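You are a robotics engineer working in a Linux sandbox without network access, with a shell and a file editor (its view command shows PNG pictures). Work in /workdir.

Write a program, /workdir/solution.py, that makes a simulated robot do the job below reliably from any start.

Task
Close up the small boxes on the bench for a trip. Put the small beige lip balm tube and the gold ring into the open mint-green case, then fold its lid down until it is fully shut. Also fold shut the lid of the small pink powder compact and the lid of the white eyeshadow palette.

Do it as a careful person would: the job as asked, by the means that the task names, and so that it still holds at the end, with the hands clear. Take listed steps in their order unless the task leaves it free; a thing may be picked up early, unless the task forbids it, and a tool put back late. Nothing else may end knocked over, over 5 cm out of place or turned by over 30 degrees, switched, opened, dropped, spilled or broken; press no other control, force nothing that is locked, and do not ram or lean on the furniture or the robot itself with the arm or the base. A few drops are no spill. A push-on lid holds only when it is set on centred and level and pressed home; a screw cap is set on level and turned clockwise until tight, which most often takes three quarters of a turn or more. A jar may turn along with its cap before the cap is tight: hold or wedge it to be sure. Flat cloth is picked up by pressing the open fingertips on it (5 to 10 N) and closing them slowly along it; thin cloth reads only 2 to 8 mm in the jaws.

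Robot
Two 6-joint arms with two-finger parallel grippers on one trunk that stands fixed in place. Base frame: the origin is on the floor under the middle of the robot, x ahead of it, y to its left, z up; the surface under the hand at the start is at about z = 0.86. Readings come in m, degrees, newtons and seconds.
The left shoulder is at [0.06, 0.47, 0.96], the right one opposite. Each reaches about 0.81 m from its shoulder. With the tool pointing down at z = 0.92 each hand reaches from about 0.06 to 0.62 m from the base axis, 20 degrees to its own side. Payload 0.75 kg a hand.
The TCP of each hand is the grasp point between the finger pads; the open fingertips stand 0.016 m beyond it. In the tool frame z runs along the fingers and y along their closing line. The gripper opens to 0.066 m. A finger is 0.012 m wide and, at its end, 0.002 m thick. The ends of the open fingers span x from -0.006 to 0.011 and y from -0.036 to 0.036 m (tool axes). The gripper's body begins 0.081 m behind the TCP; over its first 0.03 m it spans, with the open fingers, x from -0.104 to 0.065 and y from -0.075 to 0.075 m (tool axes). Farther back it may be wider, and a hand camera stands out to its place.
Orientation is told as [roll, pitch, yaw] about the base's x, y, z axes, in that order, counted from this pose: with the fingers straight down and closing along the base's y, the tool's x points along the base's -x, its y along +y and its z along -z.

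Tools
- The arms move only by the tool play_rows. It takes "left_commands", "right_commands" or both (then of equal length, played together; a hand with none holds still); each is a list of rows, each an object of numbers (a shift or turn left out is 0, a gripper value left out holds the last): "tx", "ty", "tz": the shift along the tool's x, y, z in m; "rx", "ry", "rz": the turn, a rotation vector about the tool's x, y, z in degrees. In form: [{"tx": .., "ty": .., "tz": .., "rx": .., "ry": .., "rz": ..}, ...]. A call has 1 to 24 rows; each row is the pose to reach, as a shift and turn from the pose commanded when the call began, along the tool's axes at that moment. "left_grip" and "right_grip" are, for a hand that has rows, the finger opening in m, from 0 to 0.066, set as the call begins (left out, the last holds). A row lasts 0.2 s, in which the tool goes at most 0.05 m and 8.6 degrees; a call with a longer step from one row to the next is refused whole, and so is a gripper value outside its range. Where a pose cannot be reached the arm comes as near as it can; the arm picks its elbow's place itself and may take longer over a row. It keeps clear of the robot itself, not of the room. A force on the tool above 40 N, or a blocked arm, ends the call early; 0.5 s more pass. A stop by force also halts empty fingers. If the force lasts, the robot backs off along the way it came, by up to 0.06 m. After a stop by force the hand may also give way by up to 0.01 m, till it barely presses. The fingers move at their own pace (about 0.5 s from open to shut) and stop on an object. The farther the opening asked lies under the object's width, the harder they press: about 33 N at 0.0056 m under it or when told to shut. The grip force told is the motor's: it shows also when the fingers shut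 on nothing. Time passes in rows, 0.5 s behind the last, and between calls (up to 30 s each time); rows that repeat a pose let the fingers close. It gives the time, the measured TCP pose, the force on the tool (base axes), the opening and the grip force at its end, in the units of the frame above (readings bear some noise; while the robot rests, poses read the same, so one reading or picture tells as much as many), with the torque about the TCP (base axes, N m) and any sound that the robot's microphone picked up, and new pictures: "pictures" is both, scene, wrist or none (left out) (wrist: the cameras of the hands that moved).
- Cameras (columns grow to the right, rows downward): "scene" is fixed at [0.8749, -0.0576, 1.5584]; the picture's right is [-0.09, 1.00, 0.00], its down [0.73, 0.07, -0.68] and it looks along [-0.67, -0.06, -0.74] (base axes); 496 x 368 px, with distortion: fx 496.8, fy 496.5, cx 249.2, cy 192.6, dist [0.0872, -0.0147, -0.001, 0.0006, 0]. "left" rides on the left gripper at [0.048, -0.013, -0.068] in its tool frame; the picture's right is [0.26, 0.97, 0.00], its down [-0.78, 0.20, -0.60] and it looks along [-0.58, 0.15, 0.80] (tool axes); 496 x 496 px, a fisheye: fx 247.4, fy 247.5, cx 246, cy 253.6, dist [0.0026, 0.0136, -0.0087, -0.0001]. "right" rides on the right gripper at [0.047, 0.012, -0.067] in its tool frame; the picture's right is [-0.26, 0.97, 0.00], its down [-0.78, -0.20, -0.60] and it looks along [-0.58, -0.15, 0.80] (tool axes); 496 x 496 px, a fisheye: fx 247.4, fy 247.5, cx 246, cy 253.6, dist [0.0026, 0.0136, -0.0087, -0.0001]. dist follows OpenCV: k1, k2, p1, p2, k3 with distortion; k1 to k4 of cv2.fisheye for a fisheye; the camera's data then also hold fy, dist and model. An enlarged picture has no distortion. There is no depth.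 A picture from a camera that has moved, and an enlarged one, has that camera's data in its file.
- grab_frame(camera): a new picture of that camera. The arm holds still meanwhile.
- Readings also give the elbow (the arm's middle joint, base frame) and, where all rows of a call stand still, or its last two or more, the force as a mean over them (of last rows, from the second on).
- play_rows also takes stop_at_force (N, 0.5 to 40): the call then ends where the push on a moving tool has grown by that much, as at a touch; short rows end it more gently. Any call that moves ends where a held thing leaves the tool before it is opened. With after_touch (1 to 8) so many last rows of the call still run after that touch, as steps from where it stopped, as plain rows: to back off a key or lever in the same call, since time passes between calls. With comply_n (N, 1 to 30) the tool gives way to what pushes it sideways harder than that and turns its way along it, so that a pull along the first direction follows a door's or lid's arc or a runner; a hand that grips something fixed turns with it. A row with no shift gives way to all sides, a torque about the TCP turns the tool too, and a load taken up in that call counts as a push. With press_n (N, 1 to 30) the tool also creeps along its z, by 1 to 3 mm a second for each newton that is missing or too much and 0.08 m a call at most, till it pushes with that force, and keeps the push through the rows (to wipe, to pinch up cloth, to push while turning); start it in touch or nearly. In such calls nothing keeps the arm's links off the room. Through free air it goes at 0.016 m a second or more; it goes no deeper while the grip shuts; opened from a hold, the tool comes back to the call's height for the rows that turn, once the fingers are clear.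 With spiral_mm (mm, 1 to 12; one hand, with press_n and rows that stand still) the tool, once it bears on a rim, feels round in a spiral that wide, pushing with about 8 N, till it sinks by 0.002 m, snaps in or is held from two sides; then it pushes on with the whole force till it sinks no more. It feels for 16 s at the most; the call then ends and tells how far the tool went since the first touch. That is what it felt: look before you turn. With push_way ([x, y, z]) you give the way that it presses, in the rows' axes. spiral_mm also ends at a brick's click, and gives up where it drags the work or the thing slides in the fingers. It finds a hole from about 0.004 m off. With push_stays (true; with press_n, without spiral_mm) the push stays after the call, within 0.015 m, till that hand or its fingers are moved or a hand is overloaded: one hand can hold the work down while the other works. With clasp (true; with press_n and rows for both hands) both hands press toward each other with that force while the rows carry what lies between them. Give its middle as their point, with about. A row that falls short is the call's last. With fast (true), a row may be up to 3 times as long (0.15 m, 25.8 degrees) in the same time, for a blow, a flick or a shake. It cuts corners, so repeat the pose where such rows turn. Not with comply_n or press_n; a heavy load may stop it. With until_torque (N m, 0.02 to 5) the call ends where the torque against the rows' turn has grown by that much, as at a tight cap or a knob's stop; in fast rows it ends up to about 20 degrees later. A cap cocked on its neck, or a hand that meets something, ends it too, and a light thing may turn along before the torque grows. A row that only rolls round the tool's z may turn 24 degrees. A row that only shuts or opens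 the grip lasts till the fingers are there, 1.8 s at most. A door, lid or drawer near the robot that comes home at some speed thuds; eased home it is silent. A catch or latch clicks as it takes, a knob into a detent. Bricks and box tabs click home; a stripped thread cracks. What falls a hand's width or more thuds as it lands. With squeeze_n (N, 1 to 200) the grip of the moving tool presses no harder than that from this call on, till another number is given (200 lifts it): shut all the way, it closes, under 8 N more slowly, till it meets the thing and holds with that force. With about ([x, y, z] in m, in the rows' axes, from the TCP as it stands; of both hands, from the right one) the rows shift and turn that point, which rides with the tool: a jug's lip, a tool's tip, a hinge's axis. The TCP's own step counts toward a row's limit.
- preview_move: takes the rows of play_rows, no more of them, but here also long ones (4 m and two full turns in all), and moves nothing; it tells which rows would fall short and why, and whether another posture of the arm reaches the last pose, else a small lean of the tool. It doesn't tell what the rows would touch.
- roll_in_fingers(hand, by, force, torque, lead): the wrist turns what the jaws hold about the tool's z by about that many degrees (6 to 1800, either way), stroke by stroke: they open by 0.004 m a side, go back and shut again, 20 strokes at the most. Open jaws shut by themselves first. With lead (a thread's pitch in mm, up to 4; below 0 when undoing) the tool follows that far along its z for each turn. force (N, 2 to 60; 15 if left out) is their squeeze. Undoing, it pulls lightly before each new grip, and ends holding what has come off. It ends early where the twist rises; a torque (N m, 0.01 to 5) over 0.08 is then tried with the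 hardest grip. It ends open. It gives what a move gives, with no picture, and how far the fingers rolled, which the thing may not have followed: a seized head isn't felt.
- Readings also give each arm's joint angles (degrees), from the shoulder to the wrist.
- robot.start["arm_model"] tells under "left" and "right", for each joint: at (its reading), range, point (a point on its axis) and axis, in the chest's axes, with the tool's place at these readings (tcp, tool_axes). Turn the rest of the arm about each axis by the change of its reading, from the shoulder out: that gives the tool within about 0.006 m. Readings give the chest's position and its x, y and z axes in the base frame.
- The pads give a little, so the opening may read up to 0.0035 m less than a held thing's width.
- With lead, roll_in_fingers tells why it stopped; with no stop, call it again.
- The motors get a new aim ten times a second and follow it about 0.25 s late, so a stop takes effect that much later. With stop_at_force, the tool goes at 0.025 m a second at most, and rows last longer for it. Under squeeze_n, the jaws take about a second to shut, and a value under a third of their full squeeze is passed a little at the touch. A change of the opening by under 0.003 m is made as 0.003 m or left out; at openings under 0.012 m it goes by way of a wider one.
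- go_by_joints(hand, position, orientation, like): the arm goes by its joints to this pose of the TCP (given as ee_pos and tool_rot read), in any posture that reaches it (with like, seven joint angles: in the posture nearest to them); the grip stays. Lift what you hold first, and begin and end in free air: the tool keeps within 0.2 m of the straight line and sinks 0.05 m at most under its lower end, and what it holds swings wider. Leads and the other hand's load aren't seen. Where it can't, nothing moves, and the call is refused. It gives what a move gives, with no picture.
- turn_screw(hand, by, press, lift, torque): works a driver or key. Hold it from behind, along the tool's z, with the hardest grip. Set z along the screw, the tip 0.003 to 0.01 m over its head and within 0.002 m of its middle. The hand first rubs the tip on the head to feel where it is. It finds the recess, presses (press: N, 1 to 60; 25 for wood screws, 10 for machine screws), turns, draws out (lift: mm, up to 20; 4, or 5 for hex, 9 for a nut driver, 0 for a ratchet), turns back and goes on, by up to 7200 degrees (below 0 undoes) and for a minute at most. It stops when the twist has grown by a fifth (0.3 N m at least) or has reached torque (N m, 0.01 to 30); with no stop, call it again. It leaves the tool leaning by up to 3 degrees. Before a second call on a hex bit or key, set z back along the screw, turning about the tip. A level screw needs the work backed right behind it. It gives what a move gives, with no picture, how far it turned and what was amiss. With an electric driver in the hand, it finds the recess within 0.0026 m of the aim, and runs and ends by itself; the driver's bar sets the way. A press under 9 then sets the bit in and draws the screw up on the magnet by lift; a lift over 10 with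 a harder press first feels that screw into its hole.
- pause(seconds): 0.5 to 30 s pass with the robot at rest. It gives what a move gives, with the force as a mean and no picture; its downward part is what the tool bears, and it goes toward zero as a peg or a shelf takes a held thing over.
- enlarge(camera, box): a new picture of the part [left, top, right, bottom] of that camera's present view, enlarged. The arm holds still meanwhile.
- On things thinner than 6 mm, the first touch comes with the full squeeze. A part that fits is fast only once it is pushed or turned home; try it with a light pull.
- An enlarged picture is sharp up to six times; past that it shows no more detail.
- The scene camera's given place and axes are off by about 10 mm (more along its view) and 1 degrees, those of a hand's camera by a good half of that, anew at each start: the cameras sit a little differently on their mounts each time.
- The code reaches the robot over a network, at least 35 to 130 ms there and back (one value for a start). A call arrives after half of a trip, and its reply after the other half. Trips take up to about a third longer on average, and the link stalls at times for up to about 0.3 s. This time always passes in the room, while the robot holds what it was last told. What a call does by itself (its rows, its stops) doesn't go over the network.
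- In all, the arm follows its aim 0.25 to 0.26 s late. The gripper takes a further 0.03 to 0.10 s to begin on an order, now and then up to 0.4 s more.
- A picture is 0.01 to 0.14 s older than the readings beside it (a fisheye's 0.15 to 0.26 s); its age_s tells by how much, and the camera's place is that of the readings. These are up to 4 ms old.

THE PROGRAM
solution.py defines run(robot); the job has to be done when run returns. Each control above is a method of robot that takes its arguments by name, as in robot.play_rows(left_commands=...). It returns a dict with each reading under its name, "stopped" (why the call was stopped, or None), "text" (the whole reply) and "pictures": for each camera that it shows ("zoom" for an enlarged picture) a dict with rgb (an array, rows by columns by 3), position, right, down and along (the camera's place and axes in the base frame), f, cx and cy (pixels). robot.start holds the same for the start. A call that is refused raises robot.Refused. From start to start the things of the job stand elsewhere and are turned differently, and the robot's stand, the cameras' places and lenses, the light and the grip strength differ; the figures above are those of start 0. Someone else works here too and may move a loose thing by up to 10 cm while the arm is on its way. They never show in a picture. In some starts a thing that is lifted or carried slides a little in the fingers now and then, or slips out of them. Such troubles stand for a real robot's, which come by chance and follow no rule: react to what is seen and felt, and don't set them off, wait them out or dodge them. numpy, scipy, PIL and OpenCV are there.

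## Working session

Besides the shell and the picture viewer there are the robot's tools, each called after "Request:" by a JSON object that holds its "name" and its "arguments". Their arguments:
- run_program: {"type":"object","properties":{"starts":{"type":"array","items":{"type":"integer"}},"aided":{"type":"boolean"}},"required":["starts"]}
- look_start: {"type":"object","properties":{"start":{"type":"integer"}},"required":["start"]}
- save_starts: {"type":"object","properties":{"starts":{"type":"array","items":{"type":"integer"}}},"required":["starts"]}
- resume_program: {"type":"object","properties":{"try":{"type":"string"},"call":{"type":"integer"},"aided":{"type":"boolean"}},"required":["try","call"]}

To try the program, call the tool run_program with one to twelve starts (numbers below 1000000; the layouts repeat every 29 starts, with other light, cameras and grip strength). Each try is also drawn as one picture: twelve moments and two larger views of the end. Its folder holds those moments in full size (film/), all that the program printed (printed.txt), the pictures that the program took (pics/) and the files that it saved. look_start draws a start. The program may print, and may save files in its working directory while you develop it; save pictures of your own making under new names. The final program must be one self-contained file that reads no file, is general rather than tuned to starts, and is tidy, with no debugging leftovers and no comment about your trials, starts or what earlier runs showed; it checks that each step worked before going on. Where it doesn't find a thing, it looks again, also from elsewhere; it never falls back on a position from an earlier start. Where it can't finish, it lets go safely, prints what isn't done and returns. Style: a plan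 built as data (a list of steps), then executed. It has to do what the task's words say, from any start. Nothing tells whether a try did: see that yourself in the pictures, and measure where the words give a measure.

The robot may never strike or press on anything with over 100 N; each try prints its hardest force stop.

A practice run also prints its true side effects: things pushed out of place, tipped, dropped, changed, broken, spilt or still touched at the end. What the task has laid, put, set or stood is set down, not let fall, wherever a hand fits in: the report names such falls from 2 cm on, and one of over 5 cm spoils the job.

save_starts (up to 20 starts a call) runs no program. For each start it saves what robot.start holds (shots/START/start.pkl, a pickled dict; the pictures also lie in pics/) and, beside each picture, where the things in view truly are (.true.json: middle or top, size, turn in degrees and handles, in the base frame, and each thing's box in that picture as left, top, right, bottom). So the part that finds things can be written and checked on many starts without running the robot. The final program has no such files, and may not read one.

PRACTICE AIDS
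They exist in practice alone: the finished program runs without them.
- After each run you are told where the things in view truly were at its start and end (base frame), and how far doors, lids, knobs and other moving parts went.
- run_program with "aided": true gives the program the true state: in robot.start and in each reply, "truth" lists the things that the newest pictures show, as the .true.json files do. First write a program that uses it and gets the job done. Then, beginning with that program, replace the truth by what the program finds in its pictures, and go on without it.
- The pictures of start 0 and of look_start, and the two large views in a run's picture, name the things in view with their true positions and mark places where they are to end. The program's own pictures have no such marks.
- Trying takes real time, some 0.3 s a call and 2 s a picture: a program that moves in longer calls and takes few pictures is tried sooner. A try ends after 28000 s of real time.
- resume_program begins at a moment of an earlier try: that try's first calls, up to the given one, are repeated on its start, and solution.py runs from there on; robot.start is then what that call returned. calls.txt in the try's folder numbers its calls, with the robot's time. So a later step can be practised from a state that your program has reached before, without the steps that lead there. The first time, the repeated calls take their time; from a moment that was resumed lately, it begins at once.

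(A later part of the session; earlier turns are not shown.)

View /workdir/dev/m2.png

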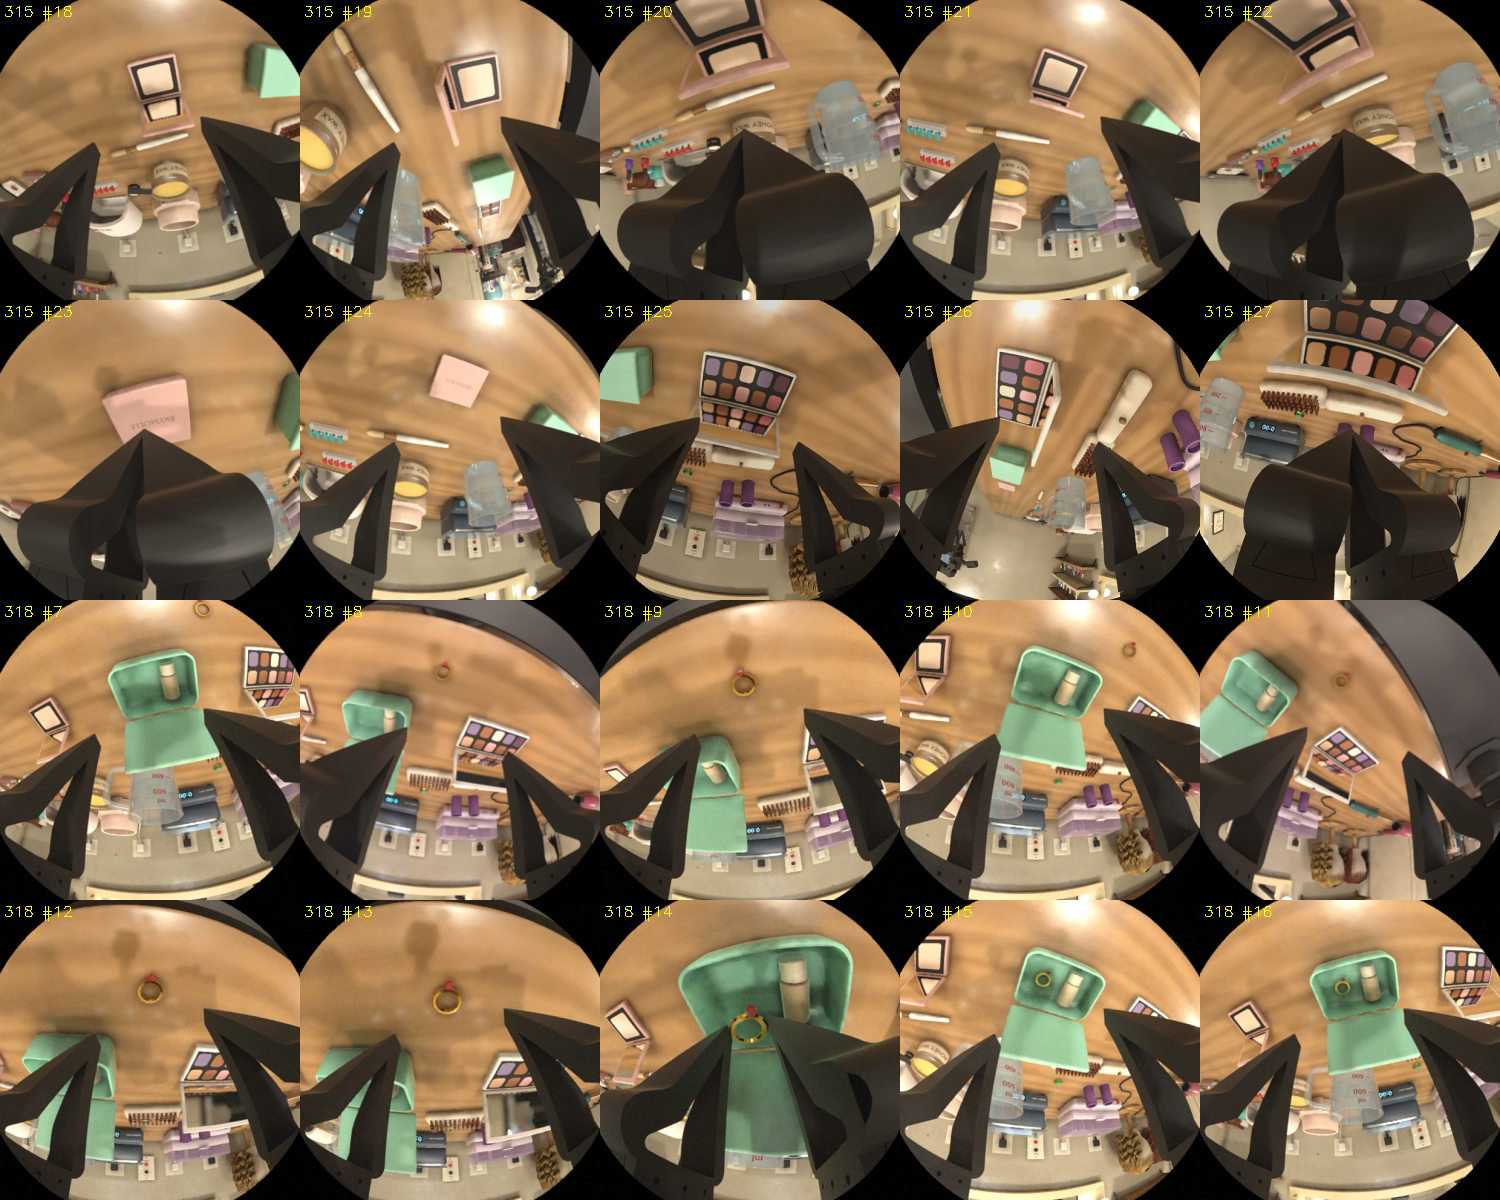

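```bash
cd /workdir; python3 - <<'E'
s=open('dev/inside3.py').read()
a=s.index("    rep=["); b=s.index("    tiles+=")
s=s[:a]+"    R=np.array([j['right'] for j in js]); i=next(k for k in range(13,len(fs)) if abs(R[k][0])>0.8)-1; print(d,len(fs),i)\n"+s[b:]
open('dev/inside3.py','w').write(s)
E
rm dev/m.png; python3 dev/inside3.py '032*'
python3 - <<'E'
import glob,json,cv2,numpy as np
fs=[f for f in sorted(glob.glob('runs/032_start318/pics/*.png')) if '/000_' not in f]
for i,(x,y) in {8:(443-300,672-600),9:(743-600,684-600),10:(1129-900,650-600),11:(1342-1200,681-600),12:(150,991-900),13:(447-300,1000-900)}.items():
    j=json.load(open(fs[i][:-3]+'json')); o=(np.array((x,y))*496/300-(j['cx'],j['cy']))/j['f']; a=np.linalg.norm(o)
    r=np.sin(a)*(o[0]*np.array(j['right'])+o[1]*np.array(j['down']))/a+np.cos(a)*np.array(j['along']); p=np.array(j['position'])
    print(i,fs[i][-12:],(p+r*(0.863-p[2])/r[2]).round(3))
E
```

```text
runs/032_start312 28 13
runs/032_start313 28 13
runs/032_start314 30 13
runs/032_start315 30 13
runs/032_start316 33 18
runs/032_start317 29 14
runs/032_start318 31 16
runs/032_start319 31 14
runs/032_start320 28 13
runs/032_start321 33 18
runs/032_start322 30 13
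runs/032_start323 28 14
8 062_left.png [0.259 0.035 0.863]
9 69_right.png [0.253 0.029 0.863]
10 74_right.png [0.257 0.03  0.863]
11 080_left.png [0.254 0.037 0.863]
12 87_right.png [0.254 0.027 0.863]
13 90_right.png [0.254 0.028 0.863]
```

View /workdir/dev/m.png

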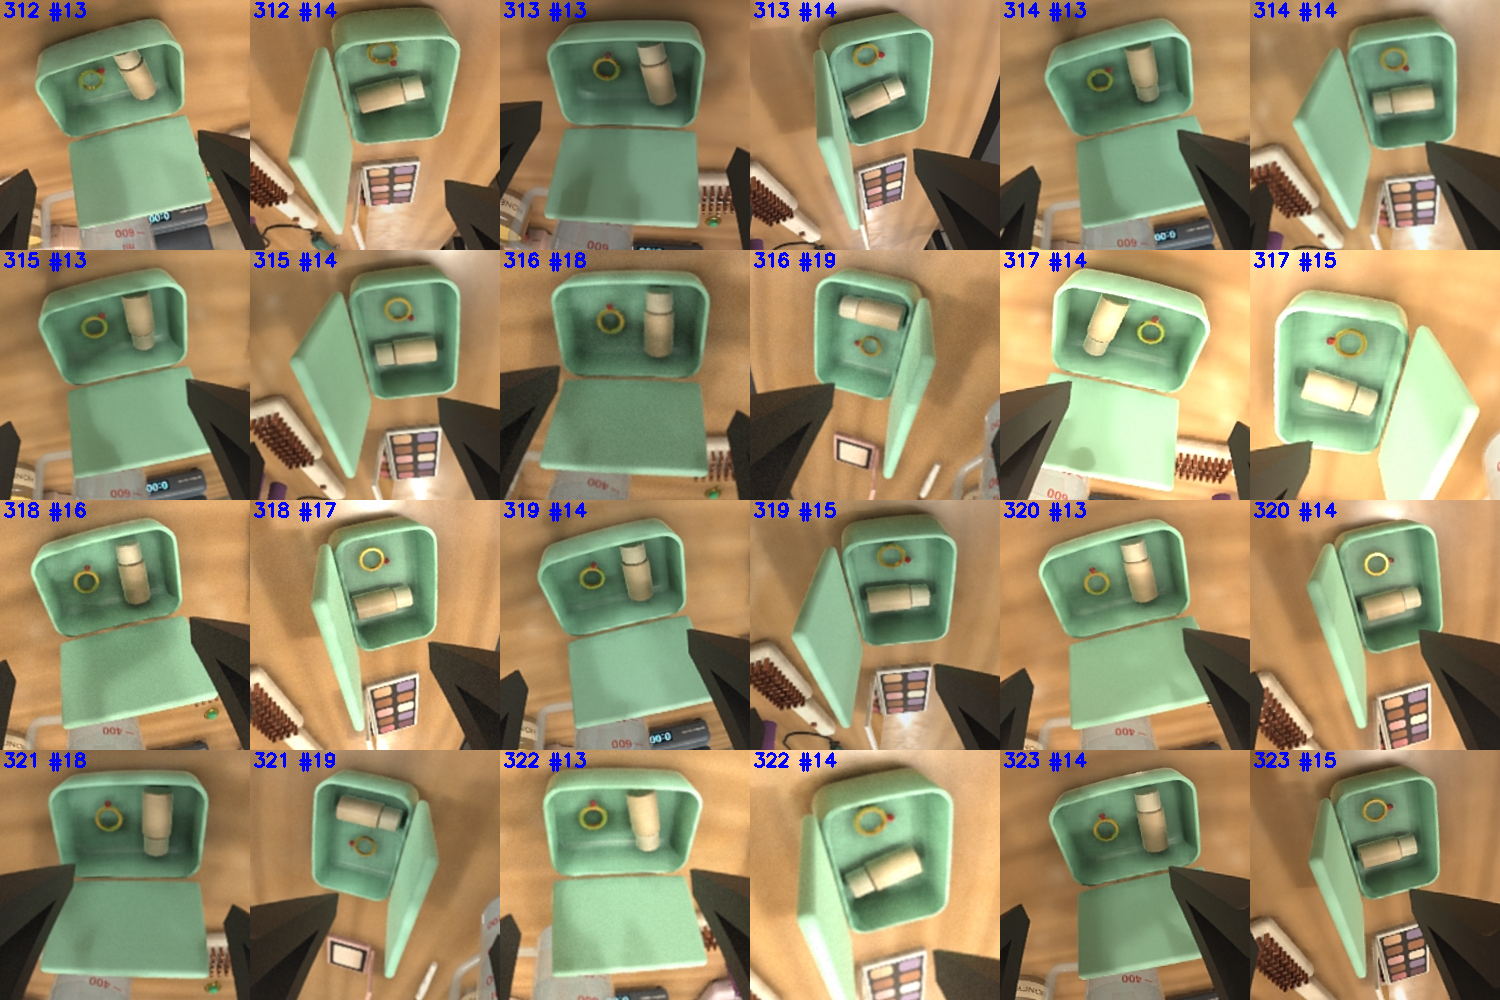

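```bash
cd /workdir; md5sum solution.py; cat src/*.py | md5sum; for d in runs/031* runs/032*; do cmp solution.py $d/solution.py || echo differs $d; done
```

```text
ea69b5442f7b46ba8ff4d16ae6b664ee  solution.py
ea69b5442f7b46ba8ff4d16ae6b664ee  -
```

View /workdir/runs/032_start319/film.png

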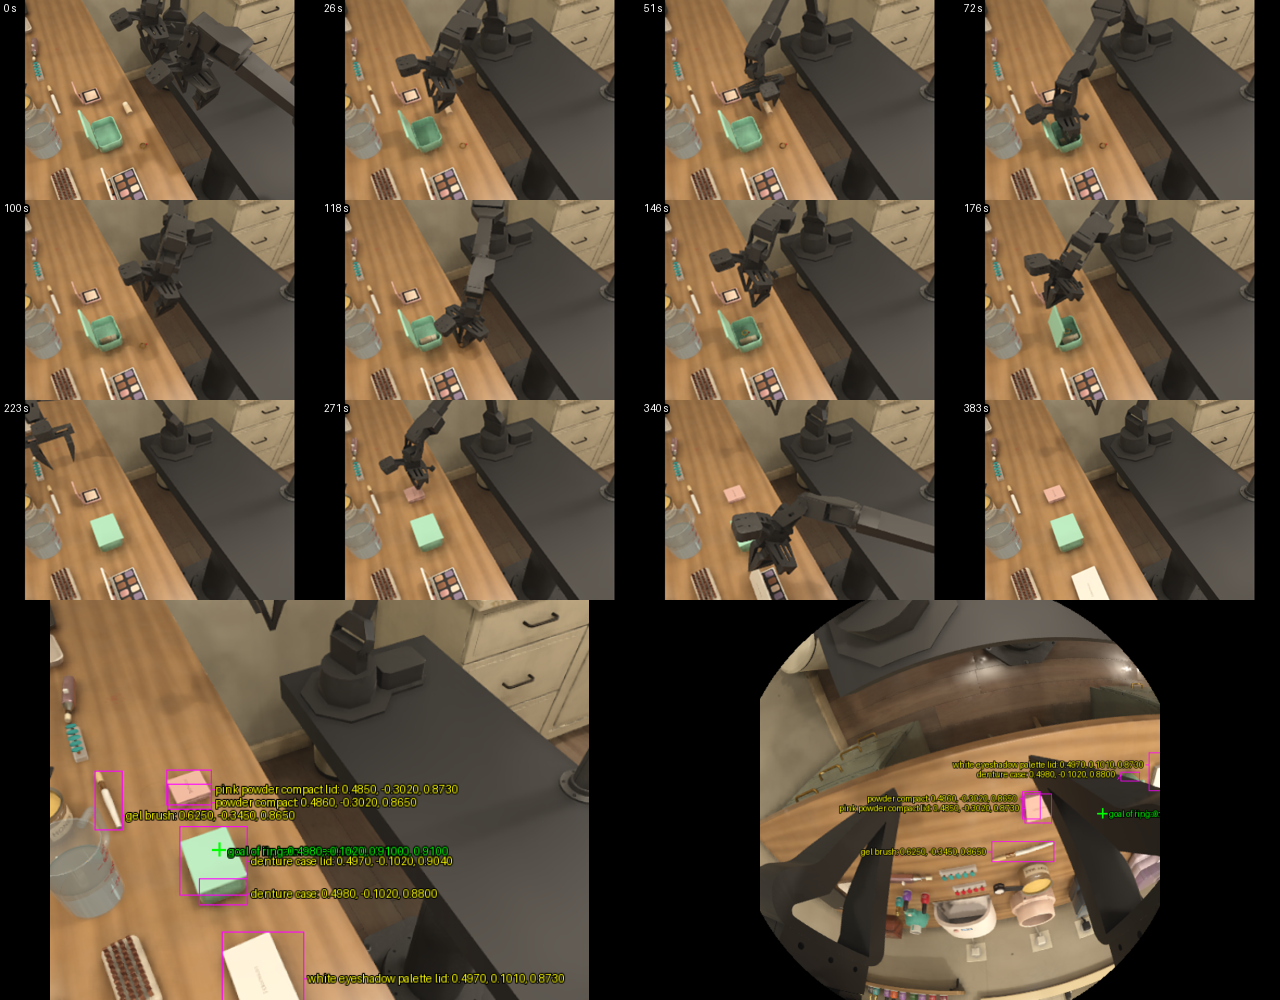

